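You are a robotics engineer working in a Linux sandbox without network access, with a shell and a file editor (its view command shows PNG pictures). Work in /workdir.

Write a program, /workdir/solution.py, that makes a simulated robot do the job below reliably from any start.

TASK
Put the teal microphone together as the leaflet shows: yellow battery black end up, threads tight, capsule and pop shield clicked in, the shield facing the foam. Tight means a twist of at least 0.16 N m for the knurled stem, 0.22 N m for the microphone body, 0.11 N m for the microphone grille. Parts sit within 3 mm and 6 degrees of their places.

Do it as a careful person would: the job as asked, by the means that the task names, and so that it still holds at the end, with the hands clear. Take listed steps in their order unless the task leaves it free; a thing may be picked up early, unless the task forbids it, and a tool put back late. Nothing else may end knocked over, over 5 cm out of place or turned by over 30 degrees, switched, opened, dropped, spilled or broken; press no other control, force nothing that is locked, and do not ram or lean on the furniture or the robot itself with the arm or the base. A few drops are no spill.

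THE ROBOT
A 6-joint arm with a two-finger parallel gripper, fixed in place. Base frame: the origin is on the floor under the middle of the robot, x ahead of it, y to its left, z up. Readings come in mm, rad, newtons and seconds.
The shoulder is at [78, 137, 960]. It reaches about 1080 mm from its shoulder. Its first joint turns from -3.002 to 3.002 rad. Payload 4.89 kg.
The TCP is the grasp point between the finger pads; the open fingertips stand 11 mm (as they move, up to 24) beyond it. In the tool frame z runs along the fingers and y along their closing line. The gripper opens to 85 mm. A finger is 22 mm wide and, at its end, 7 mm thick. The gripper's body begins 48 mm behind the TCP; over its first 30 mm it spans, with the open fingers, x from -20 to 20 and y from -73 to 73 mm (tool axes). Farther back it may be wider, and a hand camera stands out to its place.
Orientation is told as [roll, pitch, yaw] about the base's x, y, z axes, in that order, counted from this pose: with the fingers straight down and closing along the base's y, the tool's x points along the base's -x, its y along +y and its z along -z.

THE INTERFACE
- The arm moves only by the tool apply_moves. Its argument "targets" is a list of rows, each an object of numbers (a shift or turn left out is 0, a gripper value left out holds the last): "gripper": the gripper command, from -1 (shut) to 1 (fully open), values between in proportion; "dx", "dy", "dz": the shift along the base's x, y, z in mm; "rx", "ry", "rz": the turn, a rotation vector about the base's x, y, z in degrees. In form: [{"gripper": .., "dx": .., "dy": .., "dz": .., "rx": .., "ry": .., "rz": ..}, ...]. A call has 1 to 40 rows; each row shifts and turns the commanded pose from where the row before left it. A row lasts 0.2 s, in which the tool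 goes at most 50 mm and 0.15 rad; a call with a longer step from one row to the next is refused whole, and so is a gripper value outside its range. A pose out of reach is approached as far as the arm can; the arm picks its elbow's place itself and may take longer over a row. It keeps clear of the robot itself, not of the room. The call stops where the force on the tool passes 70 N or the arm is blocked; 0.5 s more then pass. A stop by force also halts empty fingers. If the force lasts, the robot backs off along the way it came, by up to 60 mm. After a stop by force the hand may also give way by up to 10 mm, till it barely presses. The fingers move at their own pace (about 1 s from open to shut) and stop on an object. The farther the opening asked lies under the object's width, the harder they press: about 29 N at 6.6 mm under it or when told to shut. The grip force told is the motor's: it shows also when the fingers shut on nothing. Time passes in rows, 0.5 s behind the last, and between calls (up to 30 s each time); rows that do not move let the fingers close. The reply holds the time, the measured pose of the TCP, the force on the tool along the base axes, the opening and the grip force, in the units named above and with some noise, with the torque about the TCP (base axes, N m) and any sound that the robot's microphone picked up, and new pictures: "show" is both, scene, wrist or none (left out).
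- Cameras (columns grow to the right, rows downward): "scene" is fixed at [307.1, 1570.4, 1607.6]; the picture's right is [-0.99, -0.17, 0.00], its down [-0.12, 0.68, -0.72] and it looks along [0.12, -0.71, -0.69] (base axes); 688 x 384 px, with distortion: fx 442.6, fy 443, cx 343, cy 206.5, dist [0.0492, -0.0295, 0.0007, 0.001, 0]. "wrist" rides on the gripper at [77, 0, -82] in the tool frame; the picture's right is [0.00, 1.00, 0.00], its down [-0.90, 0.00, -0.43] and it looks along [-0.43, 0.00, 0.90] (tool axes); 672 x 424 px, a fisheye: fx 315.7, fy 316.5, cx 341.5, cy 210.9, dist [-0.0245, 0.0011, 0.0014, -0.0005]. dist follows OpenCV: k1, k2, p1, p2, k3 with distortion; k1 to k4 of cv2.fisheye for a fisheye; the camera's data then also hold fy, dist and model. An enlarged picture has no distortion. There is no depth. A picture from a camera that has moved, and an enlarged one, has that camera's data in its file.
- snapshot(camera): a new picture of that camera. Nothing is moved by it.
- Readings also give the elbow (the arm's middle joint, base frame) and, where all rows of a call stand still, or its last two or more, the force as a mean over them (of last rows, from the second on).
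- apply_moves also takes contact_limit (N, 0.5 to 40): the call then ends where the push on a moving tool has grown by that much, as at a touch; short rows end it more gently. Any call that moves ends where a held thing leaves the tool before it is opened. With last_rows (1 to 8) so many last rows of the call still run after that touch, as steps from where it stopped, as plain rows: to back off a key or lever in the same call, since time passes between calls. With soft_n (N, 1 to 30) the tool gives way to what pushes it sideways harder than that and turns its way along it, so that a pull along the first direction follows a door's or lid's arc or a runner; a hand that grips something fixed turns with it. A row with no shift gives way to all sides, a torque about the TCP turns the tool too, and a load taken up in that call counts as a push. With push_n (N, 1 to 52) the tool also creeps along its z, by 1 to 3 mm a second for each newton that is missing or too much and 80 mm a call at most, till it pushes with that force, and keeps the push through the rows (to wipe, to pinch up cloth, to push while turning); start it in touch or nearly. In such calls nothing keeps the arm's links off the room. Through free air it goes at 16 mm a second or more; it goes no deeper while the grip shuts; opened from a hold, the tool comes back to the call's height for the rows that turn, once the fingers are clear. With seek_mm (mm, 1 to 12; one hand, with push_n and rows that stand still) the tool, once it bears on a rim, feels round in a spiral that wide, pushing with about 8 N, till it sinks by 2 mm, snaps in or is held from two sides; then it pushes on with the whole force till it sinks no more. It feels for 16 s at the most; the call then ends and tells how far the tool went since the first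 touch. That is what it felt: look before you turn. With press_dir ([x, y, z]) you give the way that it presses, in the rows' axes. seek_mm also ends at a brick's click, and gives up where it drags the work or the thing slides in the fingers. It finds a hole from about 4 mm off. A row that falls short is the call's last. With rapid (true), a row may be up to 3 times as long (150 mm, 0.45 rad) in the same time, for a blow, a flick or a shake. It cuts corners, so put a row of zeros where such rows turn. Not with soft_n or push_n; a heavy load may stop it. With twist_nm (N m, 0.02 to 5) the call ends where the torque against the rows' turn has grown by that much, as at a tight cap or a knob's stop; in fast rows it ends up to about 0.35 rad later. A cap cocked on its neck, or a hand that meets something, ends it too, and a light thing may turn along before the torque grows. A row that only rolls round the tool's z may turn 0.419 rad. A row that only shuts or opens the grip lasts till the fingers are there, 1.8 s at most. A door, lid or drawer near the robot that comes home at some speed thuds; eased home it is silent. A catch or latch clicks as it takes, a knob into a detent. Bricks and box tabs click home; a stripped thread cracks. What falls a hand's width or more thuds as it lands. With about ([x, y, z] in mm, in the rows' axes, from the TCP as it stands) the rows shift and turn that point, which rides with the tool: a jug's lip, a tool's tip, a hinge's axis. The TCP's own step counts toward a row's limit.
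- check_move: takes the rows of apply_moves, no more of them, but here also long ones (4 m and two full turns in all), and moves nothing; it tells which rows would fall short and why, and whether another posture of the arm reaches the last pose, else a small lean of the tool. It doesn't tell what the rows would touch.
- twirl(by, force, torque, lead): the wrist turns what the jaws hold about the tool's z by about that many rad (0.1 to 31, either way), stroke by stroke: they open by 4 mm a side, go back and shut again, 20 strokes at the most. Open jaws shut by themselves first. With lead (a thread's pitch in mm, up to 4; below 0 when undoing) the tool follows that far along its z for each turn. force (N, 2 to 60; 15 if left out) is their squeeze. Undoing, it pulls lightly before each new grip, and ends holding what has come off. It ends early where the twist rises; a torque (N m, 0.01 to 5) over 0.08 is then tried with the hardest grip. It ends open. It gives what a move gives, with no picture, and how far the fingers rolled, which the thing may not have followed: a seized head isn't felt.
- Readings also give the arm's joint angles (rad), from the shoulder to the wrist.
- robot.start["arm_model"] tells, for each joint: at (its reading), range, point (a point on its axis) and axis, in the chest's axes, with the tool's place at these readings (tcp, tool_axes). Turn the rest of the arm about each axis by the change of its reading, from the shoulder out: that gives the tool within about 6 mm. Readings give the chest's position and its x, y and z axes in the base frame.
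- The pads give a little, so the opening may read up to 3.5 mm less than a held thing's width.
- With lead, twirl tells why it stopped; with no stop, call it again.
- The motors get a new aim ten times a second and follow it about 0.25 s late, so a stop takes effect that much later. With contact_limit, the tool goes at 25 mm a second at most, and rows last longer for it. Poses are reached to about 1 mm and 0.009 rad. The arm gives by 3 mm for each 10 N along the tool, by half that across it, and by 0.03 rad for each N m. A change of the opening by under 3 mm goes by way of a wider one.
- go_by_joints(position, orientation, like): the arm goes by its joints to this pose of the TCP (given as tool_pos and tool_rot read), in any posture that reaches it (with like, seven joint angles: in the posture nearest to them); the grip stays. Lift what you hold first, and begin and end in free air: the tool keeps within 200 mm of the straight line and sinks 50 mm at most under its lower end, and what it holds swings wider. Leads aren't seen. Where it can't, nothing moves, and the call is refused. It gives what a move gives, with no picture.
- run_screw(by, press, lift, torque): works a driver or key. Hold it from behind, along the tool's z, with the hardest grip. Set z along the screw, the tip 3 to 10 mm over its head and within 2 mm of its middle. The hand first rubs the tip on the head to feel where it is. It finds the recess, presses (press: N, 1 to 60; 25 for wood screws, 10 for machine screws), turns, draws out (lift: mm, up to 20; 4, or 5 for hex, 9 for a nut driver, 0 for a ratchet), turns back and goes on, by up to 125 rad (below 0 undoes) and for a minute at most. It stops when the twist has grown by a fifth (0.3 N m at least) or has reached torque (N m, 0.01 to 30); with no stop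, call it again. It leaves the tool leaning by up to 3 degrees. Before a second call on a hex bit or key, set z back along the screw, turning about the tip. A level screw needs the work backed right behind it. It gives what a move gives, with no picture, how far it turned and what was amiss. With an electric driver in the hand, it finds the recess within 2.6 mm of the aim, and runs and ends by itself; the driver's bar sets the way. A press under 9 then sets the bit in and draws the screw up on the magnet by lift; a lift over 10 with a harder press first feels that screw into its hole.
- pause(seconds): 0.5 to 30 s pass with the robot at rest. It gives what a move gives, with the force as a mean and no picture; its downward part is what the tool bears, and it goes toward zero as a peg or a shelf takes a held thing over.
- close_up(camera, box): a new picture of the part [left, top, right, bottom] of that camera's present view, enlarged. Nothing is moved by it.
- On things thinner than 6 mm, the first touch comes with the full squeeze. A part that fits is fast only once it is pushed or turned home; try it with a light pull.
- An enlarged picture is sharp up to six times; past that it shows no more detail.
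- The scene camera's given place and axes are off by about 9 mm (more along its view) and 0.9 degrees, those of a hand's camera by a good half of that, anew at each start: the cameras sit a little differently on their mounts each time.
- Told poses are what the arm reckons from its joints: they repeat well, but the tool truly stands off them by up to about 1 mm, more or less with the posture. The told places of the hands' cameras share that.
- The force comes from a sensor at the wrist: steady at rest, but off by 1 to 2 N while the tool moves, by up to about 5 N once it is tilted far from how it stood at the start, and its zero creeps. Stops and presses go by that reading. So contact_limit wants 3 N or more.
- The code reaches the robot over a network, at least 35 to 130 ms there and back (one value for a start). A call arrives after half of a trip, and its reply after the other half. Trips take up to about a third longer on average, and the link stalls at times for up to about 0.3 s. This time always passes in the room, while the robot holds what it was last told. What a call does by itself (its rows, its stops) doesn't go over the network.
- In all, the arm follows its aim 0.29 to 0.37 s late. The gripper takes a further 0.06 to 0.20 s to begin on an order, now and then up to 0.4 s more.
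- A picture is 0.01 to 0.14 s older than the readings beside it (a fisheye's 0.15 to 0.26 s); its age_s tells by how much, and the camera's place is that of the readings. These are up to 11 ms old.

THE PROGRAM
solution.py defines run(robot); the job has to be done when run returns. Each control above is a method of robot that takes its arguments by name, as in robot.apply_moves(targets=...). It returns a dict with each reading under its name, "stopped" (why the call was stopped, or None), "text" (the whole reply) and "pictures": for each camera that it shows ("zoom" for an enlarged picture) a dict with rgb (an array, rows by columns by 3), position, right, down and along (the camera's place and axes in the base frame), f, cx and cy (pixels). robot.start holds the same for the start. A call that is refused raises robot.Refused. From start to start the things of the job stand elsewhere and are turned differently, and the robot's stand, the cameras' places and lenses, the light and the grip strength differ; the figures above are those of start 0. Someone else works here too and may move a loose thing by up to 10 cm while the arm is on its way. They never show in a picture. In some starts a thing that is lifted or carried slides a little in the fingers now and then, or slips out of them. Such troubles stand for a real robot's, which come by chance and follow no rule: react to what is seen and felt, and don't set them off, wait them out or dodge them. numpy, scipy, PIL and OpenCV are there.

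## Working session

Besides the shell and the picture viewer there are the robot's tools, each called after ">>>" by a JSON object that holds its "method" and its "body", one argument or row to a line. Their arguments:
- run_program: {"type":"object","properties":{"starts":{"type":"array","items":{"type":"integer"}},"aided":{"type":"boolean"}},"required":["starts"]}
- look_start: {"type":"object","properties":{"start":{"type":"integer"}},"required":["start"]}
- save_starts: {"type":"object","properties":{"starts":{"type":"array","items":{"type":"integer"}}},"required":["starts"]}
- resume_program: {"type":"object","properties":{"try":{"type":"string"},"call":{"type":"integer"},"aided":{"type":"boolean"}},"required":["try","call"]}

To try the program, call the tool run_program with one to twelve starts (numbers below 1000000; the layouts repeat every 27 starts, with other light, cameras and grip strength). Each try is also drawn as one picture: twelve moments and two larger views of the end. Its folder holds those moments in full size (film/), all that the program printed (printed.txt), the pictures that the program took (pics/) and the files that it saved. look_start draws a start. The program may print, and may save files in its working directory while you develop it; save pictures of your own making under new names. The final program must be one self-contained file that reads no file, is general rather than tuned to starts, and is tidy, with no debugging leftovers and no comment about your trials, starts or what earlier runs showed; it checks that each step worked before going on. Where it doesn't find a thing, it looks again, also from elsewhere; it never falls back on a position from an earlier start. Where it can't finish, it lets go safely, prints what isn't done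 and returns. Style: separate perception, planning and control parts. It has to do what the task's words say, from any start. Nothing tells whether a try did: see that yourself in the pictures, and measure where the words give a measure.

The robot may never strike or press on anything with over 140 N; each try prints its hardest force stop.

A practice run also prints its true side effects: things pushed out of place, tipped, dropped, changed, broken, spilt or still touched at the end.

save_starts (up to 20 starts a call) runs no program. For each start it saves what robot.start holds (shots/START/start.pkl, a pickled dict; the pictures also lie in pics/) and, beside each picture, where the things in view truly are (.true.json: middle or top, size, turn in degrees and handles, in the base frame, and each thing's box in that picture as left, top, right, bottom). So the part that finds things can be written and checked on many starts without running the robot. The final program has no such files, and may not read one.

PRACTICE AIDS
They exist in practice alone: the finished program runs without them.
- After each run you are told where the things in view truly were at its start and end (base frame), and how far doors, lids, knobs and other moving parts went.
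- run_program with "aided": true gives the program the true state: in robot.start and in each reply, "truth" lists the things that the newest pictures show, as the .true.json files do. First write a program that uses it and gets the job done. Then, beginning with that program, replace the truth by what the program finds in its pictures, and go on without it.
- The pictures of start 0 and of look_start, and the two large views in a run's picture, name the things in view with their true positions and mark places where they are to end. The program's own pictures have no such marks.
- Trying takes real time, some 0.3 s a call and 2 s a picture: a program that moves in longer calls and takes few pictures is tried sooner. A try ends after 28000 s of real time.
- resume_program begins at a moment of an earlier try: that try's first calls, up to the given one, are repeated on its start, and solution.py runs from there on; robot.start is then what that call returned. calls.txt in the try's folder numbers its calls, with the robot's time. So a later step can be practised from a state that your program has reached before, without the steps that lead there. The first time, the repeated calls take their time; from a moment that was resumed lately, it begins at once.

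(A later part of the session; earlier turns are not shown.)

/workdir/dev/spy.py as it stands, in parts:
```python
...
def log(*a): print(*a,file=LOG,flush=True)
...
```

```bash
cd /workdir; cut -c1-190 runs/010_start7/log.txt | sed -n '1,400p' | grep -v '^    #.*rows[0-9]* *\[' | head -190
```

```text
> survey #0
    #1 t9 rows15  g85 [527.3, 604.5, 1096.1] yaw52.4 F [-0.2, 0.4, -0.9] tz 0.02 w 85.1 0.1  
    #2 snapshot
    #4 snapshot
    #6 snapshot
    #8 snapshot
    #10 snapshot
    #12 snapshot
    #14 snapshot
    #16 snapshot
    #18 snapshot
    #20 snapshot
    #22 snapshot
    #24 snapshot
    #26 snapshot
    #28 close_up
    #30 close_up
    #32 close_up
    #34 close_up
    #36 close_up
    #38 close_up
    #40 close_up
< survey 
   foot [518.3 565.5 763.4] lean 0.0 err [0.3 0.5 3.4] tilt 0
   socket [557.2 600.  783.4] lean 0.0
   foam cover [395.6 714.3 763.4] lean 0.0 err [ 1.6 -0.7  3.4] tilt 0
   shock mount [610.2 435.7 763.4] lean 0.0 err [2.2 0.7 3.4] tilt 0
   grille [457.6 464.2 763.4] lean 0.0 err [3.6 0.2 3.4] tilt 0
   capsule [660.  301.4 763.4] lean 0.0 err [4.  0.4 3.6] tilt 0
   body [293.9 638.1 763.4] lean 0.0 err [1.9 0.1 3.2] tilt 0
   battery [579.6 379.8 763.4] lean 0.0 err [ 4.6 -0.2  3.2] tilt 0
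   pop shield [748.7 411.1 770.5] lean 1.3 err [2.8 1.3 5.6] tilt 3
   knurled stem [368.1 625.9 763.4] lean 0.0 err [1.1 1.9 3.3] tilt 0
 others 15271 cam [ 1.2 -3.4  0.1] [-0.01 -0.65  0.09] cpu 90
===== knurled stem #40 t92
> pick knurled stem #40
< pick tilt 0 yaw 24 room 22 cpu 2
    #41 t99 rows15  g43 [367.5, 625.1, 922.8] yaw24.1 F [-0.1, 0.6, -0.4] tz 0.0 w 43.1 0.0  
> keep_track #41
    #42 snapshot
> confirm knurled stem #43
    #44 close_up
  ? knurled stem share 0.97 colour 1.00 ev 0.65
< confirm [367.2 624.7 763.4] lean 0.0 err [0.2 0.7 3.3] tilt 0 cpu 0
    #46 t107 rows15 {'contact_limit': 6}  [368.3, 624.0, 802.0] yaw23.7 F [-0.3, 0.4, 0.1] tz 0.01 w 43.1 0.2  
> confirm knurled stem #46
    #47 close_up
  ? knurled stem share 0.90 colour 0.91 ev 0.60
< confirm [367.6 624.9 763.4] lean 0.0 err [0.6 0.9 3.3] tilt 0 cpu 0
    #48 t108 rows1  g0 [368.3, 624.1, 802.0] yaw23.7 F [-0.6, 0.7, 0.0] tz 0.01 w 24.9 43.9  
> measure_held #51
    #52 close_up
  ? knurled stem share 0.90 colour 0.76 ev 0.54
< measure_held ('[519.4 566.1 814.9] lean 0.1 err [0.4 1.1 2.8] tilt 0', 'held', array([-0.4,  0.4, 39. ])) cpu 0
> check_foot #52
< check_foot (True, '[518.4 565.8 763.4] lean 0.0 err [0.4 0.8 3.4] tilt 0') cpu 0
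> lower knurled stem #52
    #55 t119 rows12 {'contact_limit': 4}  [518.4, 565.4, 826.6] yaw50.8 F [-0.2, 0.9, -0.7] tz 0.02 w 24.9 43.7 stopped in row 10: the force on the tool changed by as much as was asked; the 
< lower (np.True_, 'h 24.1') cpu 0
> let_go knurled stem #55
    #56 t121 rows8 {'twist_nm': 0.1}  [518.7, 565.0, 826.4] yaw10.8 F [2.3, -0.5, -1.4] tz 0.05 w 24.9 44.1  
    #57 t123 rows1  g37 [517.7, 565.0, 826.5] yaw10.8 F [-0.3, 0.2, 0.1] tz 0.01 w 36.9 0.0  
> screw knurled stem #58
> stroke knurled stem #58
< stroke tilt 0 yaw 203..-109 cpu 1
    #59 t132 rows27  g37 [517.6, 565.0, 888.5] yaw-156.8 F [-0.3, 0.4, -0.8] tz -0.01 w 36.9 0.1  
    #60 t136 rows15 {'contact_limit': 6}  [519.3, 566.3, 824.1] yaw-156.8 F [-0.1, 0.2, 0.2] tz 0.02 w 36.9 0.1  
    #61 t137 rows1  g22 [519.7, 565.7, 824.3] yaw-156.8 F [0.3, -1.8, 0.2] tz 0.01 w 24.9 7.5  
    #62 t150 rows40 {'twist_nm': 0.07}  [518.2, 565.7, 821.6] yaw-108.8 F [-3.1, -3.3, -0.1] tz 0.02 w 24.3 6.9  
    #63 t151 rows1  g37 [518.2, 565.7, 821.6] yaw-108.9 F [-0.8, 0.6, -0.2] tz 0.0 w 37.2 0.0  
    #67 t163 rows1  g22 [519.8, 566.0, 824.6] yaw-157.1 F [0.7, -2.2, -0.4] tz -0.01 w 24.9 9.4  
    #68 t176 rows40 {'twist_nm': 0.07}  [518.1, 565.5, 822.6] yaw-109.2 F [-2.4, -3.9, 0.5] tz 0.03 w 24.3 8.6  
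    #69 t178 rows1  g37 [518.1, 565.5, 822.6] yaw-109.2 F [-0.2, 0.2, -0.3] tz 0.01 w 37.2 0.0  
    #73 t190 rows1  g22 [520.1, 566.2, 824.1] yaw-157.0 F [0.2, -2.0, 0.3] tz 0.0 w 24.9 9.1  
    #74 t204 rows40 {'twist_nm': 0.07}  [518.4, 565.7, 821.9] yaw-108.9 F [-4.9, -3.6, 1.1] tz 0.03 w 24.3 9.0  
    #75 t206 rows1  g37 [518.4, 565.7, 821.9] yaw-109.0 F [-0.2, 0.1, -0.1] tz 0.0 w 37.2 0.0  
    #79 t218 rows1  g22 [520.4, 566.4, 824.5] yaw-156.9 F [0.6, -2.1, 0.1] tz 0.0 w 24.9 9.5  
    #80 t222 rows40 {'twist_nm': 0.07}  [518.6, 565.1, 824.2] yaw126.5 F [-1.6, 0.1, 0.1] tz -0.08 w 24.3 9.4 stopped in row 12: the torque grew by the amount asked; the commanded pose is no
    #81 t224 rows1  g37 [519.7, 564.9, 824.3] yaw127.5 F [-0.3, 0.4, -0.3] tz 0.0 w 37.2 0.0  
> tighten knurled stem #83
    #84 t230 rows1  g0 [517.4, 565.0, 823.6] yaw-157.0 F [-0.3, 0.3, -0.1] tz 0.0 w 24.9 43.7  
< tighten True cpu 0
    #92 t240 rows1  g37 [517.4, 565.2, 823.5] yaw-174.5 F [-0.5, 0.1, 0.2] tz 0.0 w 36.9 0.2  
> inspect knurled stem #93
    #94 close_up
  seat knurled stem [-0.  -0.2  0.5] share 0.98
< inspect {'name': 'knurled stem', 'centre': [518.0, 565.0, 807.0], 'size': [25.0, 25.0, 54.0], 'yaw': -58.0, 'tilt': 0, 'foot_top_z': [780.0, 834.0]} cpu 0
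===== shock mount #94 t243
> pick shock mount #94
< pick tilt 0 yaw 22 room 23 cpu 2
    #95 t250 rows24  g76 [610.7, 435.2, 887.3] yaw22.3 F [-0.3, 0.3, 0.1] tz -0.01 w 75.6 0.0  
> keep_track #95
    #96 snapshot
> confirm shock mount #97
    #98 close_up
  ? shock mount share 0.96 colour 0.84 ev 0.68
< confirm [608.4 435.4 763.4] lean 0.0 err [0.4 0.4 3.4] tilt 0 cpu 0
    #100 t257 rows11 {'contact_limit': 6}  [608.6, 435.1, 786.6] yaw22.3 F [-0.5, -0.1, 0.7] tz 0.02 w 75.6 0.0  
> confirm shock mount #100
    #101 close_up
  ? shock mount share 0.95 colour 0.80 ev 0.65
< confirm [608.4 435.2 763.4] lean 0.0 err [0.4 0.2 3.4] tilt 0 cpu 0
    #102 t260 rows1  g0 [608.7, 435.0, 786.8] yaw22.3 F [-0.3, -0.5, 0.7] tz 0.01 w 57.2 42.7  
> measure_held #105
    #106 close_up
  ? shock mount share 0.85 colour 0.78 ev 0.59
< measure_held ('[517.8 565.6 858.7] lean 0.2 err [-0.2  0.6  3.7] tilt 0', 'held', array([ 0.3,  0.5, 23.3])) cpu 0
> check_foot #106
< check_foot (True, '[517.9 565.9 763.4] lean 0.0 err [-0.1  0.9  3.4] tilt 0') cpu 0
> lower shock mount #106
    #109 t272 rows19 {'contact_limit': 4}  [517.9, 565.6, 846.9] yaw50.8 F [-0.2, -0.1, 0.7] tz 0.01 w 57.2 42.5 stopped in row 18: the force on the tool changed by as much as was asked; the
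< lower (np.True_, 'h 60.2') cpu 0
> let_go shock mount #109
    #110 t274 rows1  g70 [517.9, 565.6, 846.9] yaw50.8 F [-0.8, -0.2, 0.3] tz 0.02 w 70.9 0.0  
> inspect shock mount #111
    #112 close_up
  seat shock mount [ 0.1 -0.2  0. ] share 0.96
< inspect {'name': 'shock mount', 'centre': [518.0, 565.0, 831.0], 'size': [58.0, 58.0, 22.0], 'yaw': 90.0, 'tilt': 0, 'foot_top_z': [820.0, 842.0]} cpu 0
===== body #112 t275
> pick body #112
< pick tilt 0 yaw 70 room 22 cpu 2
    #113 t281 rows11  g60 [293.5, 638.3, 949.7] yaw70.1 F [-0.4, 0.4, 0.4] tz 0.0 w 60.0 0.0  
> keep_track #113
    #114 snapshot
> confirm body #115
    #116 close_up
  ? body share 0.94 colour 0.65 ev 0.59
< confirm [291.7 638.4 763.4] lean 0.0 err [-0.3  0.4  3.2] tilt 0 cpu 0
    #118 t288 rows16 {'contact_limit': 6}  [291.9, 638.8, 824.8] yaw70.1 F [-0.5, 0.5, 0.0] tz 0.02 w 60.0 0.1  
> confirm body #118
    #119 close_up
  ? body share 0.89 colour 0.75 ev 0.62
< confirm [291.4 638.3 763.4] lean 0.0 err [-0.6  0.3  3.2] tilt 0 cpu 0
    #120 t291 rows1  g0 [292.1, 638.7, 823.9] yaw70.1 F [-1.0, 0.2, 0.3] tz 0.0 w 42.0 42.7  
> measure_held #123
    #124 close_up
  ? body share 0.88 colour 0.70 ev 0.62
< measure_held ('[517.3 566.  859. ] lean 0.2 err [ 0.3 -0.1  2.8] tilt 0', 'held', array([ 1. ,  0.4, 60.9])) cpu 0
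> check_foot #124
< check_foot (True, '[518.1 565.7 763.4] lean 0.0 err [0.1 0.7 3.4] tilt 0') cpu 0
> lower body #124
    #127 t302 rows12 {'contact_limit': 4}  [518.5, 566.2, 892.9] yaw51.1 F [-0.9, 0.9, -2.4] tz 0.01 w 41.6 42.8 stopped in row 10: the force on the tool changed by as much as was asked; the
< lower (np.True_, 'h 68.5') cpu 0
> let_go body #127
    #128 t305 rows8 {'twist_nm': 0.1}  [518.9, 565.8, 892.8] yaw11.3 F [-0.4, -0.3, -0.2] tz 0.05 w 41.6 42.5  
    #129 t306 rows1  g54 [518.9, 565.8, 892.8] yaw11.3 F [-1.0, 0.0, -0.4] tz 0.02 w 54.3 0.0  
> screw body #130
> stroke body #130
< stroke tilt 0 yaw 203..-109 cpu 1
    #131 t315 rows27  g54 [518.6, 565.5, 959.2] yaw-156.7 F [-0.8, 0.5, -0.7] tz 0.0 w 54.3 0.0  
    #132 t319 rows16 {'contact_limit': 6}  [518.9, 565.6, 890.5] yaw-157.3 F [-0.9, 0.2, 0.1] tz 0.02 w 54.0 0.0  
    #133 t321 rows1  g40 [518.9, 565.5, 890.7] yaw-157.3 F [-0.4, 0.0, 0.4] tz 0.01 w 41.6 9.5  
    #134 t335 rows40 {'twist_nm': 0.07}  [518.2, 565.7, 889.5] yaw-109.2 F [-0.9, -0.2, 2.6] tz 0.05 w 41.6 9.7  
    #135 t336 rows1  g54 [518.1, 565.8, 888.4] yaw-109.3 F [-0.9, 0.1, -0.1] tz 0.02 w 54.3 0.2  
    #139 t348 rows1  g40 [518.6, 565.6, 890.8] yaw-156.9 F [-1.0, -0.2, -0.3] tz 0.0 w 41.2 7.4  
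    #140 t349 rows40 {'twist_nm': 0.07}  [518.7, 565.5, 890.8] yaw-169.3 F [-0.4, 0.3, -0.4] tz -0.01 w 40.5 4.3 stopped in row 4: the held thing left the tool; the commanded pose is now the
    #141 t351 rows1  g54 [518.7, 565.5, 890.8] yaw-168.8 F [-0.8, 0.0, -0.1] tz 0.01 w 54.3 0.0  
> tighten body #143
    #144 t355 rows1  g0 [518.1, 565.4, 890.7] yaw-156.9 F [-0.8, 0.2, 0.0] tz 0.0 w 42.0 43.0  
< tighten False cpu 0
    #153 t367 rows1  g54 [518.1, 565.4, 890.6] yaw-176.7 F [-0.5, 0.2, -0.5] tz 0.01 w 54.3 0.0  
    #156 t371 rows1  g40 [518.1, 565.8, 890.7] yaw-157.3 F [0.5, -2.0, 0.0] tz 0.0 w 40.9 5.6  
    #157 t380 rows40 {'twist_nm': 0.07}  [518.2, 565.8, 889.8] yaw40.8 F [-0.4, -0.2, -1.0] tz -0.03 w 40.5 5.0 stopped in row 23: the torque grew by the amount asked; the commanded pose is 
    #158 t381 rows1  g54 [518.2, 565.8, 889.8] yaw41.1 F [-1.0, 0.1, 0.0] tz 0.01 w 54.3 0.0  
> tighten body #160
    #161 t389 rows1  g0 [518.2, 565.6, 890.9] yaw-156.9 F [-0.8, 0.2, -0.1] tz 0.01 w 42.0 42.3  
< tighten False cpu 0
    #170 t401 rows1  g54 [518.2, 565.5, 890.8] yaw-176.7 F [-0.8, 0.0, -0.4] tz 0.01 w 54.3 0.1  
    #173 t405 rows1  g40 [518.2, 565.4, 890.9] yaw-157.2 F [-0.4, -0.6, -0.4] tz 0.0 w 40.9 5.9  
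    #174 t420 rows40 {'twist_nm': 0.07}  [518.2, 565.5, 889.5] yaw-109.2 F [-0.8, -0.4, 2.4] tz 0.04 w 40.5 5.3  
    #175 t421 rows1  g54 [518.0, 565.4, 889.0] yaw-109.2 F [-1.1, 0.1, -0.7] tz 0.0 w 54.3 0.0  
    #179 t433 rows1  g40 [517.9, 565.5, 890.1] yaw-156.9 F [-0.4, -0.7, -0.4] tz 0.0 w 42.0 9.1  
    #180 t444 rows40 {'twist_nm': 0.07}  [518.1, 565.5, 889.3] yaw-18.3 F [-1.7, -0.9, -0.5] tz -0.1 w 40.5 5.1 stopped in row 30: the torque grew by the amount asked; the commanded pose is 
    #181 t445 rows1  g54 [518.2, 565.5, 889.3] yaw-17.7 F [-0.7, 0.2, -0.4] tz 0.01 w 54.3 0.1  
> tighten body #183
    #184 t455 rows1  g0 [518.2, 565.5, 890.3] yaw-157.0 F [-1.1, -0.1, -0.3] tz 0.0 w 42.0 42.5  
< tighten True cpu 0
    #197 t472 rows1  g54 [518.1, 565.4, 890.2] yaw173.0 F [-1.0, -0.3, -0.6] tz 0.0 w 54.0 0.0  
> inspect body #198
    #199 close_up
  seat body [-0.1 -0.3  0.4] share 0.89
< inspect {'name': 'microphone body', 'centre': [518.0, 565.0, 865.0], 'size': [42.0, 42.0, 82.0], 'yaw': -21.0, 'tilt': 0, 'foot_top_z': [824.0, 906.0]} cpu 0
===== battery #199 t474
> pick battery #199
< pick tilt 0 yaw 36 room 39 cpu 2
    #200 t482 rows22  g32 [579.9, 380.3, 919.2] yaw36.3 F [-1.2, -0.5, -0.2] tz 0.01 w 31.9 0.2  
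> keep_track #200
    #201 snapshot
> confirm battery #202
    #203 close_up
```

```bash
cd /workdir; cat > dev/lg.sh <<'E'
#!/bin/bash
# usage: lg.sh run from to [all]
sed -n "/$2/,/$3/p" /workdir/runs/$1/log.txt | { [ "$4" = all ] && cat || grep -v '^    #.*rows[0-9]* *\[' ; } | grep -v -e '^> ' -e 'close_up$' -e 'snapshot$' | sed -E "s/ cpu [0-9]+//; s/stopped in row ([0-9]+): the force on the tool changed.*the measured pose/TOUCH\1/; s/; the commanded pose is now the measured pose//; s/'name.*'centre'//; s/'size.*'yaw'//; s/  +/ /g; s/'//g" | cut -c1-${W:-170}
E
chmod +x dev/lg.sh; dev/lg.sh 010_start7 '#83 ' '#92 ' all;  dev/lg.sh 010_start7 '#184 ' '#197 ' all | awk '{print $7,$12,$13}' | tr '\n' ';'; W=230 dev/lg.sh 010_start7 '===== battery' 'clock' | grep -v -e '?' -e confirm -e check_foot
```

```text
 #83 t228 rows11 [517.4, 565.0, 823.5] yaw-157.0 F [-0.5, 0.1, -0.1] tz 0.0 w 37.2 0.0 
 #84 t230 rows1 g0 [517.4, 565.0, 823.6] yaw-157.0 F [-0.3, 0.3, -0.1] tz 0.0 w 24.9 43.7 
 #85 t231 rows3 [517.4, 565.0, 823.6] yaw-159.4 F [-0.5, 0.6, 0.0] tz 0.1 w 24.9 43.8 
 #86 t232 rows3 [517.4, 565.1, 823.6] yaw-161.7 F [-0.7, 0.2, 0.1] tz 0.13 w 24.9 44.2 
 #87 t234 rows3 [517.3, 565.1, 823.6] yaw-164.0 F [0.0, 0.2, 0.1] tz 0.16 w 24.9 44.1 
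 #88 t235 rows3 [517.3, 565.1, 823.6] yaw-166.5 F [-0.2, -0.1, 0.0] tz 0.17 w 24.9 43.7 
 #89 t236 rows3 [517.3, 565.2, 823.5] yaw-169.2 F [-0.1, 0.3, 0.0] tz 0.21 w 24.9 44.2 
 #90 t238 rows3 [517.4, 565.2, 823.5] yaw-171.4 F [0.2, 0.1, -0.1] tz 0.25 w 24.9 43.9 
 #91 t239 rows3 [517.4, 565.2, 823.5] yaw-174.0 F [-0.1, -0.1, 0.0] tz 0.26 w 24.9 43.5 
< tighten True
 #92 t240 rows1 g37 [517.4, 565.2, 823.5] yaw-174.5 F [-0.5, 0.1, 0.2] tz 0.0 w 36.9 0.2 
890.3] -0.3] tz;yaw-159.3 tz 0.16;yaw-161.7 tz 0.22;yaw-164.4 tz 0.27;yaw-166.5 tz 0.26;yaw-169.2 tz 0.27;yaw-171.6 tz 0.27;yaw-174.3 tz 0.28;yaw-176.7 tz 0.23;yaw-179.6 tz 0.13;yaw177.9 tz 0.04;yaw175.6 tz 0.17;yaw173.5 tz 0.38;  ;890.2] -0.6] tz;===== battery #199 t474
< pick tilt 0 yaw 36 room 39
 #200 t482 rows22 g32 [579.9, 380.3, 919.2] yaw36.3 F [-1.2, -0.5, -0.2] tz 0.01 w 31.9 0.2 
 #205 t488 rows11 {contact_limit: 6} [575.6, 379.7, 817.4] yaw36.0 F [-1.1, -0.4, -0.3] tz 0.01 w 31.9 0.0 
 #207 t490 rows1 g0 [575.6, 379.8, 817.5] yaw36.0 F [-1.0, -0.1, 0.2] tz 0.0 w 14.1 44.0 
< measure_held ([517.7 565.2 925.9] lean 0.3 err [-0.4 0.3 3.7] tilt 0, held, array([-0.4, 0.5, 53.8]))
 #214 t502 rows13 {contact_limit: 4} [518.6, 565.2, 936.6] yaw50.9 F [-1.0, -0.2, 0.0] tz 0.01 w 14.1 44.1 
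< lower (np.True_, h 119.3)
 #215 t504 rows1 g26 [518.7, 565.2, 936.3] yaw50.9 F [-1.1, -0.6, -0.3] tz 0.01 w 26.0 0.1 
 seat battery [-0.4 0.3 10.3] share 0.97
!! battery sits 10.3 mm over its seat, share 0.97
< inspect {: [518.0, 566.0, 884.0], : 177.0, tilt: 0, foot_top_z: [859.0, 909.0]}
===== capsule #217 t506
< pick tilt 0 yaw 27 room 36
 #218 t511 rows13 g48 [659.7, 301.1, 905.2] yaw26.8 F [-1.0, -0.4, -0.3] tz 0.01 w 48.1 0.2 
 #223 t518 rows11 {contact_limit: 6} [656.3, 301.9, 799.8] yaw26.8 F [-0.7, -0.5, 0.2] tz 0.0 w 48.1 0.0 
 #225 t519 rows1 g0 [656.3, 301.9, 800.0] yaw26.4 F [-1.2, -0.7, 0.6] tz 0.0 w 30.0 43.9 
< measure_held ([517.6 565.5 930.4] lean 0.4 err [-0.5 0.6 3.6] tilt 0, held, array([-0.3, 0.4, 36.4]))
 #232 t532 rows13 {contact_limit: 4} [518.2, 565.2, 939.1] yaw50.6 F [-2.7, -0.4, -1.8] tz -0.01 w 30.0 43.4 stopped in row 12: the force on the tool changed by as much as was asked; the commanded pose now lies on the rows line, a
< lower (np.True_, h 139.2)
 #233 t533 rows1 g42 [519.1, 565.4, 939.9] yaw50.7 F [-0.8, -0.4, -0.3] tz 0.01 w 42.4 0.0 
 seat capsule [ 0.1 -0.1 0.5] share 0.99
< inspect {: [518.0, 565.0, 916.0], : -169.0, tilt: 0, foot_top_z: [899.0, 933.0]}
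===== grille #235 t535
< pick tilt 0 yaw 49 room 39
 #236 t540 rows8 g60 [458.3, 464.1, 919.0] yaw49.8 F [-1.1, -0.2, -0.2] tz 0.02 w 60.4 0.0 
 #241 t547 rows14 {contact_limit: 6} [455.1, 464.0, 800.4] yaw49.3 F [-1.0, -0.5, 0.0] tz 0.0 w 60.4 0.0 
 #243 t550 rows1 g0 [454.1, 464.4, 800.6] yaw49.3 F [-0.9, -0.4, -0.1] tz 0.0 w 41.6 42.3 
< measure_held ([517.9 566.1 931.5] lean 0.2 err [-0. 1. 3.5] tilt 0, held, array([-0.5, 0.1, 37.4]))
 #250 t560 rows10 {contact_limit: 4} [518.1, 565.6, 942.8] yaw50.8 F [-1.1, -0.5, 0.3] tz 0.01 w 41.6 42.4 stopped in row 8: the force on the tool changed by as much as was asked; the commanded pose now lies on the rows line, as f
< lower (np.True_, h 142.0)
 #251 t563 rows8 {twist_nm: 0.1} [518.2, 565.5, 942.6] yaw11.0 F [-1.4, -1.2, 2.5] tz 0.03 w 41.6 43.3 
 #252 t564 rows1 g54 [518.1, 565.4, 942.2] yaw11.0 F [-1.0, -0.6, -0.3] tz 0.01 w 54.3 0.0 
< stroke tilt 0 yaw 203..-109
 #254 t573 rows27 g54 [517.8, 565.2, 1001.6] yaw-156.9 F [-1.5, -0.4, -0.9] tz -0.01 w 54.3 0.0 
 #255 t576 rows15 {contact_limit: 6} [518.4, 566.7, 940.3] yaw-156.9 F [-0.6, -0.3, 0.1] tz 0.0 w 54.3 0.1 
 #256 t578 rows1 g40 [518.6, 566.1, 940.7] yaw-157.0 F [-0.2, -2.8, -0.1] tz -0.01 w 41.2 6.9 
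 #257 t589 rows40 {twist_nm: 0.07} [518.2, 566.4, 939.3] yaw-108.8 F [-0.3, -1.7, 0.0] tz 0.02 w 41.2 4.4 
 #258 t590 rows1 g54 [518.2, 567.4, 939.3] yaw-108.8 F [-1.0, -0.7, 0.3] tz 0.0 w 54.3 0.0 
 #262 t602 rows1 g40 [518.1, 565.5, 940.8] yaw-157.2 F [-1.5, 0.8, -0.5] tz -0.01 w 42.0 8.1 
 #263 t612 rows40 {twist_nm: 0.07} [518.0, 565.6, 940.0] yaw-109.5 F [-1.4, -0.4, 2.2] tz 0.02 w 42.0 8.6 
 #264 t613 rows1 g54 [518.0, 565.5, 938.9] yaw-109.0 F [-0.9, -0.5, 0.1] tz 0.0 w 54.3 0.0 
 #268 t625 rows1 g40 [518.1, 565.6, 940.9] yaw-157.0 F [-0.8, -0.7, -0.3] tz 0.0 w 41.6 7.1 
 #269 t637 rows40 {twist_nm: 0.07} [518.0, 565.5, 940.1] yaw-109.3 F [-0.7, 0.7, 3.0] tz 0.03 w 41.6 7.2 
 #270 t638 rows1 g54 [517.9, 565.8, 938.9] yaw-109.4 F [-1.5, -0.4, 0.1] tz 0.0 w 54.0 0.1 
 #274 t650 rows1 g40 [518.0, 565.5, 940.6] yaw-156.6 F [-1.0, -0.6, 0.5] tz -0.01 w 41.6 8.1 
 #275 t654 rows40 {twist_nm: 0.07} [518.0, 565.5, 940.4] yaw113.0 F [-1.1, -0.2, -0.2] tz -0.05 w 41.2 6.7 stopped in row 15: the torque grew by the amount asked; the commanded pose is now the measured one 
 #276 t655 rows1 g54 [518.0, 565.5, 940.4] yaw113.2 F [-1.3, -0.3, 0.3] tz 0.0 w 54.3 0.1 
 #279 t662 rows1 g0 [518.1, 565.6, 940.7] yaw-156.8 F [-1.1, -0.2, 0.2] tz -0.02 w 40.9 41.8 
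< tighten True
 #289 t676 rows1 g54 [518.2, 565.5, 940.7] yaw-179.1 F [-1.1, -0.3, 0.1] tz 0.0 w 54.7 0.0 
 seat grille [-0. -0.1 1.2] share 1.00
< inspect {: [518.0, 566.0, 924.0], : 165.0, tilt: 0, foot_top_z: [899.0, 949.0]}
===== foam cover #291 t678
< pick tilt 15 yaw 89 room 22
 #292 t685 rows19 g76 [394.7, 713.0, 925.5] yaw89.0 F [-1.3, -0.4, 1.1] tz -0.05 w 76.0 0.0 
 #297 t692 rows14 {contact_limit: 6} [393.7, 711.9, 807.4] yaw89.0 F [-1.5, -0.2, 1.4] tz -0.06 w 76.0 0.0 
 #299 t695 rows1 g0 [393.7, 711.9, 807.4] yaw89.0 F [-1.6, -0.2, 1.1] tz -0.06 w 57.6 42.5 
< measure_held ([518.6 565.3 972.4] lean 0.2 err [-0.3 -0.7 4.4] tilt 0, held, array([ 8.8, 0.2, 42.2]))
 #306 t709 rows27 {contact_limit: 4} [516.4, 564.2, 948.5] yaw51.2 F [-1.4, -0.4, 2.0] tz -0.02 w 57.6 42.0 stopped in row 27: the force on the tool changed by as much as was asked; the commanded pose now lies on the rows line, as
< lower (np.True_, h 142.0)
 #307 t711 rows1 g70 [516.5, 564.2, 948.5] yaw51.1 F [-1.4, -0.3, 1.1] tz -0.03 w 70.5 0.1 
 seat foam cover [-0.2 0.4 0.1] share 0.87
< inspect {: [518.0, 567.0, 930.0], : -14.0, tilt: 0, foot_top_z: [901.0, 959.0]}
===== pop shield #309 t713
< pick tilt 30 yaw 114 room 40
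 #310 t716 rows14 g26 [753.0, 401.9, 1058.9] yaw114.1 F [-2.2, -0.4, 0.0] tz -0.18 w 26.0 0.0 
 #315 t723 rows11 {contact_limit: 6} [752.2, 398.4, 952.4] yaw114.4 F [-1.9, -0.6, 0.9] tz -0.15 w 26.0 0.0 
 #316 t725 rows1 g0 [752.2, 398.4, 952.4] yaw114.4 F [-2.1, -0.6, 0.7] tz -0.16 w 8.0 43.9 
!! pop shield: there is no free way for the hand
< measure_held ([745.4 411. 812.2] lean 2.5 err [ 0.6 -0.3 3.2] tilt 2, held, array([ 79.6, 1.9, 167.2]))
 #321 t734 rows19 {contact_limit: 4} [747.5, 405.1, 952.5] yaw111.8 F [-1.8, -0.4, 1.7] tz -0.13 w 8.0 43.8 stopped in row 16: the force on the tool changed by as much as was asked; the commanded pose now lies on the rows line, as
 #322 t735 rows1 g20 [747.4, 405.1, 952.5] yaw111.8 F [-1.6, -0.5, 1.2] tz -0.13 w 19.6 0.1 
< pick tilt 30 yaw 112 room 40
 #324 t738 rows4 g26 [752.0, 398.0, 1056.8] yaw112.1 F [-2.3, 0.1, 0.8] tz -0.18 w 25.6 0.1 
 #329 t745 rows11 {contact_limit: 6} [753.4, 393.2, 951.6] yaw111.8 F [-2.3, 0.0, 0.9] tz -0.18 w 25.6 0.2 
 #330 t746 rows1 g0 [753.4, 393.2, 951.6] yaw111.8 F [-2.1, 0.0, 1.4] tz -0.17 w 8.0 43.5 
!! pop shield: there is no free way for the hand
< measure_held ([745.8 411.9 812.4] lean 5.0 err [ 0.9 -1.4 3.2] tilt 5, held, array([ 73.9, -0.4, 169.2]))
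 #335 t755 rows19 {contact_limit: 4} [747.4, 407.9, 952.5] yaw111.8 F [-2.1, -0.2, 1.6] tz -0.14 w 8.0 44.1 stopped in row 16: the force on the tool changed by as much as was asked; the commanded pose now lies on the rows line, as
 #336 t757 rows1 g20 [747.4, 407.9, 952.5] yaw111.8 F [-1.7, -0.4, 0.9] tz -0.12 w 19.6 0.0 
< pick tilt 30 yaw 112 room 40
 #338 t760 rows4 g26 [754.5, 392.5, 1056.8] yaw111.8 F [-2.3, -0.1, 0.3] tz -0.19 w 25.6 0.2 
 #343 t770 rows21 g85 [709.3, 389.3, 1099.6] yaw31.4 F [-1.2, 0.1, -0.9] tz 0.02 w 85.1 0.0 
< pick tilt 30 yaw 112 room 40
 #346 t780 rows20 g26 [746.5, 418.2, 1056.4] yaw112.3 F [-2.2, 0.0, 1.2] tz -0.16 w 26.4 0.0 
 #351 t787 rows11 {contact_limit: 6} [745.7, 417.6, 952.0] yaw112.0 F [-2.1, -0.5, 1.1] tz -0.15 w 26.4 0.1 
 #352 t788 rows1 g0 [745.6, 417.6, 952.0] yaw111.9 F [-2.4, -0.4, 1.6] tz -0.15 w 8.0 43.5 
!! pop shield: there is no free way for the hand
< measure_held ([747.6 410.7 812.6] lean 4.5 err [ 0.4 -0.7 3.5] tilt 5, held, array([ 97.5, 1.2, 156.2]))
 #357 t797 rows19 {contact_limit: 4} [748.7, 403.6, 951.7] yaw112.2 F [-2.5, -0.3, 1.9] tz -0.2 w 8.0 43.5 stopped in row 16: the force on the tool changed by as much as was asked; the commanded pose now lies on the rows line, as 
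 #358 t799 rows1 g20 [748.7, 403.6, 951.7] yaw112.2 F [-2.4, -0.2, 1.0] tz -0.2 w 19.6 0.0 
< pick tilt 30 yaw 112 room 40
 #360 t802 rows4 g26 [746.1, 418.6, 1056.0] yaw111.8 F [-2.3, -0.8, 1.1] tz -0.2 w 25.6 0.0 
 #365 t812 rows21 g85 [722.1, 396.1, 1099.4] yaw30.8 F [-1.7, -0.2, -0.8] tz 0.02 w 85.1 0.0 
< pick tilt 30 yaw 112 room 40
 #368 t821 rows20 g26 [755.9, 402.5, 1056.4] yaw111.7 F [-2.0, -0.3, 1.0] tz -0.15 w 26.4 0.0 
 #373 t828 rows11 {contact_limit: 6} [755.3, 399.9, 952.4] yaw111.7 F [-2.5, -0.3, 0.8] tz -0.19 w 26.4 0.1 
 #374 t830 rows1 g0 [755.2, 399.9, 952.4] yaw111.6 F [-2.4, -0.5, 0.8] tz -0.16 w 8.0 44.0 
!! pop shield: there is no free way for the hand
< measure_held ([747.2 411.8 812.1] lean 3.0 err [ 1. -0.8 3.1] tilt 3, held, array([ 79.9, 2. , 167. ]))
 #379 t838 rows19 {contact_limit: 4} [747.8, 406.7, 952.8] yaw112.1 F [-1.9, 0.1, 2.3] tz -0.12 w 8.0 44.5 stopped in row 17: the force on the tool changed by as much as was asked; the commanded pose now lies on the rows line, as 
 #380 t840 rows1 g20 [747.7, 406.8, 952.9] yaw112.1 F [-2.2, -0.4, 1.3] tz -0.15 w 19.6 0.0 
!! Stopped: there is no free way for the hand. Not mounted: pop shield.
!! clock 842 calls 381
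```

```bash
cd /workdir; dev/lg.sh 010_start2 '< survey' '====='; dev/lg.sh 010_start2 '===== body' 'clock' all
```

```text
< survey 
 foot [399.2 683.9 760.5] lean 0.0 err [-0.8 -0.1 0.5] tilt 0
 socket [350.9 703.3 780.5] lean 0.0
 foam cover [331.8 842. 760.5] lean 0.0 err [-0.2 0. 0.5] tilt 0
 grille [242.7 736.5 760.5] lean 0.0 err [-0.3 -1.5 0.5] tilt 0
 shock mount [518. 587.4 760.5] lean 0.0 err [-0. -0.6 0.5] tilt 0
 battery [563.5 635. 760.5] lean 0.0 err [0.5 0. 0.3] tilt 0
 capsule [635.9 498.5 760.5] lean 0.0 err [-0.1 1.5 0.7] tilt 0
 body [230.3 833.5 760.5] lean 0.0 err [-0.7 0.5 0.3] tilt 0
 knurled stem [180.6 759.1 760.5] lean 0.0 err [-1.4 -0.9 0.4] tilt 0
 pop shield [528.6 459.7 765.4] lean 1.9 err [0.8 0.7 0.5] tilt 3
 others 20543 cam [ 0.4 -2.9 -1.8] [ 0.67 -0.16 -0.06]
===== knurled stem #40 t96
===== body #113 t291
< pick tilt 15 yaw 6 room 2
 #114 t297 rows13 g60 [232.4, 833.5, 948.4] yaw6.7 F [0.4, 0.0, 0.2] tz 0.02 w 60.8 0.1 
 #116 t300 rows6 [233.4, 833.6, 888.4] yaw6.7 F [0.0, -0.4, 0.1] tz 0.0 w 60.8 0.0 
 ? body share 0.96 colour 0.71 ev 0.62
< confirm [231. 833.4 760.5] lean 0.0 err [0. 0.4 0.3] tilt 0
 #118 t301 rows2 [233.3, 833.6, 888.4] yaw6.7 F [0.4, -0.4, 0.5] tz 0.0 w 60.8 0.1 
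 #119 t305 rows16 {contact_limit: 6} [233.4, 833.5, 824.3] yaw6.2 F [0.4, -0.5, 0.5] tz -0.01 w 60.8 0.0 
 ? body share 0.99 colour 0.60 ev 0.52
< confirm [231.4 833.7 760.5] lean 0.0 err [0.4 0.7 0.3] tilt 0
 #121 t308 rows1 g0 [233.4, 833.5, 824.4] yaw6.3 F [0.3, -0.4, 0.4] tz -0.01 w 41.6 23.8 
 #122 t309 rows4 [233.7, 833.1, 868.8] yaw6.3 F [-0.2, 0.1, -2.4] tz -0.01 w 41.6 24.0 
!! body: there is no free way for the hand
!! Stopped: there is no free way for the hand. Not mounted: body, battery, capsule, grille, foam cover, pop shield.
!! clock 309 calls 122
```

```bash
cd /workdir; ls; ls runs dev; wc -l src/*; cat src/10_base.py src/20_shapes.py
```

```text
dev
pics
runs
shots
solution.py
src
start0
dev:
build.sh
cal0.pkl
cal1.pkl
cal11.pkl
cal13.pkl
cal2.pkl
cal4.pkl
cal6.pkl
cal9.pkl
collect.py
common.py
grid.py
hand.py
kin.py
lg.sh
lib0.py
m.png
m2.png
meas.py
mont.py
o0.txt
o1.txt
pos.pkl
spy.py
t_cal.py
t_col.py
t_find.py
t_held.py
t_ov.py
t_prof.py
t_reach.py
t_rel.py
t_scene.py
t_sh.py
t_sh2.py
t_sh3.py
t_stem.py

runs:
002_start1
003_start7
004_start7
005_start7
006_start7
007_start7
008_start1
008_start11
009_start0
009_start13
009_start2
009_start4
009_start6
009_start9
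010_start2
010_start7
   90 src/10_base.py
  174 src/20_shapes.py
  460 src/30_see.py
  258 src/40_plan.py
   76 src/50_ctrl.py
  390 src/60_job.py
 1448 total
"""Assembles the teal microphone: stem, shock mount, body, battery, capsule, grille, foam, pop shield.

The file has five parts: shapes, perception, planning, control, and the job that ties them together.
Lengths are in mm, angles in radians, forces in N, and places in the robot's base frame.
"""
from dataclasses import dataclass, field
from functools import cached_property
from itertools import groupby, islice, product

import cv2
import numpy as np
from scipy.optimize import least_squares
from scipy.spatial import cKDTree
from scipy.spatial.transform import Rotation

UP = np.array([0.0, 0.0, 1.0])
DEG = np.pi / 180
USUAL_DESK = 760.0      # a first guess at the desk's height, until it is measured


class Trouble(Exception):
    """A step did not work out."""


def unit(v):
    v = np.asarray(v, float)
    return v / (np.linalg.norm(v, axis=-1, keepdims=True) + 1e-12)


def turn(vector):
    return Rotation.from_rotvec(vector).as_matrix()


def heading(angle):
    return np.array([np.cos(angle), np.sin(angle), 0.0])


def headings(angles):
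    return np.stack([np.cos(angles), np.sin(angles), np.zeros_like(angles)], axis=-1)


def bearing(v):
    return float(np.arctan2(v[1], v[0]))


def wrap(angle):
    return (angle + np.pi) % (2 * np.pi) - np.pi


def apart(a, b):
    """The distance between two places, seen from above."""
    return float(np.hypot(a[0] - b[0], a[1] - b[1]))


@dataclass(frozen=True)
class Pose:
    """A place p and axes R (as columns)."""
    p: np.ndarray
    R: np.ndarray = field(default_factory=lambda: np.eye(3))

    def __matmul__(self, other):
        return Pose(self.p + self.R @ other.p, self.R @ other.R)

    def inverse(self):
        return Pose(-self.R.T @ self.p, self.R.T)

    def out(self, points):
        """From this pose's own axes to the base frame."""
        return np.asarray(points) @ self.R.T + self.p

    def into(self, points):
        return (np.asarray(points) - self.p) @ self.R

    def shifted(self, by):
        return Pose(self.p + by, self.R)

    def turned(self, vector, about):
        spin = turn(vector)
        return Pose(about + spin @ (self.p - about), spin @ self.R)

    @property
    def axis(self):
        return self.R[:, 2]

    @property
    def lean(self):
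        """The angle between the z axis and the vertical."""
        return float(np.arccos(np.clip(self.R[2, 2], -1, 1)))


# ======================================================================== shapes

class Lathe:
    """A solid of revolution, set in its part at `frame`.

    Its outline runs from the middle of the underside outward and up, in rows of radius, height and the
    colour of the stretch that begins there.
    """
    CELL = 0.25

    def __init__(self, outline, frame=Pose(np.zeros(3))):
        self.frame = frame
        self.corners = np.array([row[:2] for row in outline], float)
        self.colours = np.array([row[2] for row in outline[:-1]])
        self.runs = np.diff(self.corners, axis=0)
        self.normals = unit(self.runs)[:, ::-1] * [1, -1]
        self.radius = self.corners[:, 0].max()
        self.low, self.high = self.corners[:, 1].min(), self.corners[:, 1].max()
        half = (self.corners - [0, self.low]) / self.CELL + 2
        section = np.zeros((int(half[:, 1].max()) + 4, int(half[:, 0].max()) + 4), np.uint8)
        cv2.fillPoly(section, [np.int32(np.round(np.where(self.corners * [1, 0] + [0, 1] == 0, 0, half)))], 1)
        self.section = cv2.erode(section, np.ones((3, 3), np.uint8)) > 0

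    def holds(self, points):
        rows = (points[..., 2] - self.low) / self.CELL + 2.5
        cols = np.hypot(points[..., 0], points[..., 1]) / self.CELL + 2.5
        height, width = self.section.shape
        return self.section[np.clip(rows, 0, height - 1).astype(int), np.minimum(cols, width - 1).astype(int)]

    def skin(self, gap):
        """Points about `gap` apart all over the surface, with their normals and colours."""
        points, normals, colours = [], [], []
        for corner, run, normal, colour in zip(self.corners, self.runs, self.normals, self.colours):
            count = max(1, round(np.linalg.norm(run) / gap))
            for r, z in corner + np.outer((np.arange(count) + 0.5) / count, run):
                area = 2 * np.pi * r * np.linalg.norm(run) / count
                ring = headings(np.linspace(0, 2 * np.pi, max(3, round(area / gap ** 2)), endpoint=False) + z)
                points.append(ring * r + UP * z)
                normals.append(ring * normal[0] + UP * normal[1])
                colours += [colour] * len(ring)
        return self.frame.out(np.vstack(points)), np.vstack(normals) @ self.frame.R.T, np.array(colours)

    def edges(self, eye, fineness):
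        """Points and tangents of the contours, creases and colour borders that face the eye."""
        eye = self.frame.into(eye)
        gap = max(0.8, np.sqrt(self.radius * max(self.radius, self.high - self.low)) / fineness)
        points, tangents = [], []
        for i in range(1, len(self.runs)):
            r, z = self.corners[i]
            ring = headings(np.linspace(0, 2 * np.pi, max(12, round(2 * np.pi * r / gap)), endpoint=False))
            before, after = (n[0] * (ring @ eye - r) + n[1] * (eye[2] - z) > 0 for n in self.normals[i - 1:i + 1])
            marked = self.colours[i - 1] != self.colours[i] or self.normals[i - 1] @ self.normals[i] < 0.8
            ring = ring[before | after if marked else before ^ after]
            points.append(ring * r + UP * z)
            tangents.append(np.cross(UP, ring))
        for corner, run, normal in zip(self.corners, self.runs, self.normals):
            cosine = (normal @ corner - normal[1] * eye[2]) / (normal[0] * np.hypot(eye[0], eye[1]) + 1e-9)
            count = round(np.linalg.norm(run) / gap)
            if abs(cosine) < 1 and count:
                line = corner + np.outer((np.arange(count) + 0.5) / count, run)
                for side in headings(bearing(eye) + np.arccos(cosine) * np.array([-1, 1])):
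                    points.append(np.outer(line[:, 0], side) + np.outer(line[:, 1], UP))
                    tangents.append(np.tile(unit(side * run[0] + UP * run[1]), (count, 1)))
        return self.frame.out(np.vstack(points)), np.vstack(tangents) @ self.frame.R.T


@dataclass(eq=False)
class Part:
    """A part of the microphone. Its own origin is the middle of its underside and z points up."""
    name: str
    solids: tuple
    width: float = 0.0      # where the fingers take it
    tips: float = 0.0       # how far above its underside the fingertips end
    mouth: float = 0.0      # height of its underside over the desk where it meets what is already built
    seat: float = 0.0       # the same once it is mounted
    thread: float = 0.0     # how much of that way it is screwed
    twist: float = 0.0      # N m that count as tight
    clicks: bool = False

    def __post_init__(self):
        self.cloud = self.skin(5.0)[0]
        outer = self.skin(1.0)[0]
        self.height = round(outer[:, 2].max(), 1)
        self.radius = np.hypot(outer[:, 0], outer[:, 1]).max()
        self.middle = UP * self.height / 2
        self.patches = self.skin(np.sqrt(len(outer) / 250))
        points, normals, colours = self.patches
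        self.tint = max(sorted(set(colours)), key=list(colours).count)
        self.core = np.quantile(points[colours == self.tint], [0.3, 0.5, 0.7], axis=0) * UP

    def skin(self, gap):
        return [np.concatenate(group) for group in zip(*(solid.skin(gap) for solid in self.solids))]

    def hides(self, points, eye):
        """Which of the points this part hides from the eye; all in the part's own axes."""
        reach = np.hypot(self.height, 2 * self.radius)
        rays = unit(eye - points)
        middle = np.maximum(np.einsum("ij,ij->i", UP * self.height / 2 - points, rays), 0)
        steps = np.maximum(middle - reach / 2, 0.6)[:, None] + reach * np.linspace(0, 1, 60) ** 1.5
        samples = points[:, None] + rays[:, None] * steps[..., None]
        return np.any([solid.holds(solid.frame.into(samples)).any(axis=1) for solid in self.solids], axis=0)


SOCKET_RADIUS = 52.2
DISC_HEIGHT = 140.7

FOOT = Part("foot", (Lathe([(0, 0, "slate"), (66, 0, "slate"), (67.9, 2, "slate"), (67.9, 13.8, "slate"),
                            (62.9, 20, "slate"), (4.6, 20, "steel"), (4.6, 29, "steel"), (4, 30, "steel"),
                            (0, 30, "")]),))
SOCKET = Part("socket", (Lathe([(0, 0, "gold"), (8.3, 0, "gold"), (8.3, 16, "gold"), (5.2, 16, "gold"), (4.3, 15, "black"),
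                                (4.3, 2, "black"), (0, 2, "")]),), seat=20)
STEM = Part("knurled stem", (Lathe([(0, 0, "steel"), (12.4, 0, "steel"), (12.4, 40, "steel"), (4.7, 40, "steel"),
                                    (4.7, 53.1, "steel"), (4.1, 53.8, "steel"), (0, 53.8, "")]),),
            width=25, tips=14, mouth=30, seat=20, thread=4.7, twist=0.16)
MOUNT = Part("shock mount", (Lathe([(5.5, 0, "black"), (28.9, 0, "black"), (28.9, 7.6, "red"), (28.9, 11.9, "black"),
                                    (28.9, 14.7, "red"), (28.9, 19, "black"), (28.9, 22, "black"), (24.9, 22, "black"),
                                    (23.3, 20.5, "black"), (23.3, 4, "black"), (5.5, 4, "black"), (5.5, 0, "")]),),
             width=58, tips=4, mouth=74, seat=60)
BODY = Part("body", (Lathe([(0, 0, "teal"), (20.9, 0, "teal"), (20.9, 63.7, "steel"), (20.9, 67.8, "teal"),
                            (20.9, 75.4, "teal"), (18, 75.4, "gold"), (18, 81.6, "gold"), (15.3, 81.6, "gold"),
                            (15.3, 75.4, "teal"), (8.5, 75.4, "teal"), (7.6, 74.1, "black"), (7.6, 30, "black"),
                            (0, 30, "")]),),
            width=42, tips=38, mouth=74, seat=64, thread=4.7, twist=0.22)
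BATTERY = Part("battery", (Lathe([(0, 0, "gold"), (7, 0, "gold"), (7, 37.8, "black"), (7, 48.5, "black"),
                                  (2.7, 48.5, "steel"), (2.7, 49.6, "steel"), (0, 49.6, "")]),),
               width=14, tips=30, mouth=140, seat=89)
CAPSULE = Part("capsule", (Lathe([(0, 0, "gold"), (14.9, 0, "gold"), (15, 15.7, "white"), (15, 27.9, "gold"),
                                  (14.8, 34.4, "gold"), (12, 34.4, "gold"), (12, 34, "gold"), (0, 34, "")]),),
               width=30, tips=13, mouth=146, seat=139, clicks=True)
GRILLE = Part("grille", (Lathe([(0, 0, "steel"), (21, 0, "steel"), (21, 11.9, "grey"), (21, 38, "grey"),
                                (19.9, 43, "grey"), (17.2, 47, "grey"), (12, 49, "grey"), (0, 50, "")]),),
              width=42, tips=14, mouth=146, seat=139, thread=3.0, twist=0.11)
FOAM = Part("foam cover", (Lathe([(0, 0, "orange"), (28.3, 0, "orange"), (29, 8, "orange"), (28.8, 45, "orange"),
                                  (25.8, 53.5, "orange"), (0, 58, "")]),),
            width=58, tips=22, mouth=186, seat=141)
RIM = [(35.9 + 3.8 * np.cos(angle), 3.8 * np.sin(angle), "black") for angle in np.linspace(-np.pi / 2, np.pi / 2, 9)]
SHIELD = Part("pop shield", (Lathe([(0, 0, "steel"), (4, 0, "steel"), (4, 19.2, "black"), (6.2, 19.2, "black"),
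                                    (6.2, 49.1, "black"), (2.55, 49.1, "black"), (2.55, 102, "black"), (0, 102, "")]),
                             Lathe([(0, -3.8, "black"), *RIM, (0, 3.8, "")],
                                   Pose(UP * DISC_HEIGHT, turn([0, np.pi / 2, 0])))),
              width=8, tips=158, mouth=36, seat=22, clicks=True)
HOLDER_FLOOR = 4.5
ORDER = (STEM, MOUNT, BODY, BATTERY, CAPSULE, GRILLE, FOAM, SHIELD)

FINGERS_DOWN = np.diag([-1.0, 1.0, -1.0])
MAX_OPENING = 85.0


def tool_axes(yaw, tilt=0.0):
    """Fingers down, then tilted about their closing line away from the camera's side, then turned by yaw."""
    return turn(UP * yaw) @ turn([0, -tilt, 0]) @ FINGERS_DOWN


def fingertip(opening):
    """How far the fingertips stand beyond the TCP."""
    return min(24.0, np.sqrt(57.1 ** 2 - (opening / 2 - 4.9) ** 2) - 32)


def hand_boxes(opening):
    """Boxes (low corner, high corner) in tool axes that cover the hand; the first two are the fingers."""
    tip, half = fingertip(opening), opening / 2
    sided = [((-11, half, tip - 38), (11, half + 14, tip)),
             ((-20, half, -50), (20, half + 20, tip - 33)),
             ((-16, half, -60), (16, half + 31, tip - 40))]
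    boxes = [box for low, high in sided
             for box in ((low, high), ((low[0], -high[1], low[2]), (high[0], -low[1], high[2])))]
    knuckle = 66 + 7 * opening / MAX_OPENING
    boxes += [((-20, -knuckle, -100), (20, knuckle, -48)),
              ((-40, -42, -300), (40, 42, -80)),
              ((-57, -20, -118), (-35, 20, -72)),
              ((35, -15, -120), (102, 15, -68))]
    return np.array(boxes, float)
```

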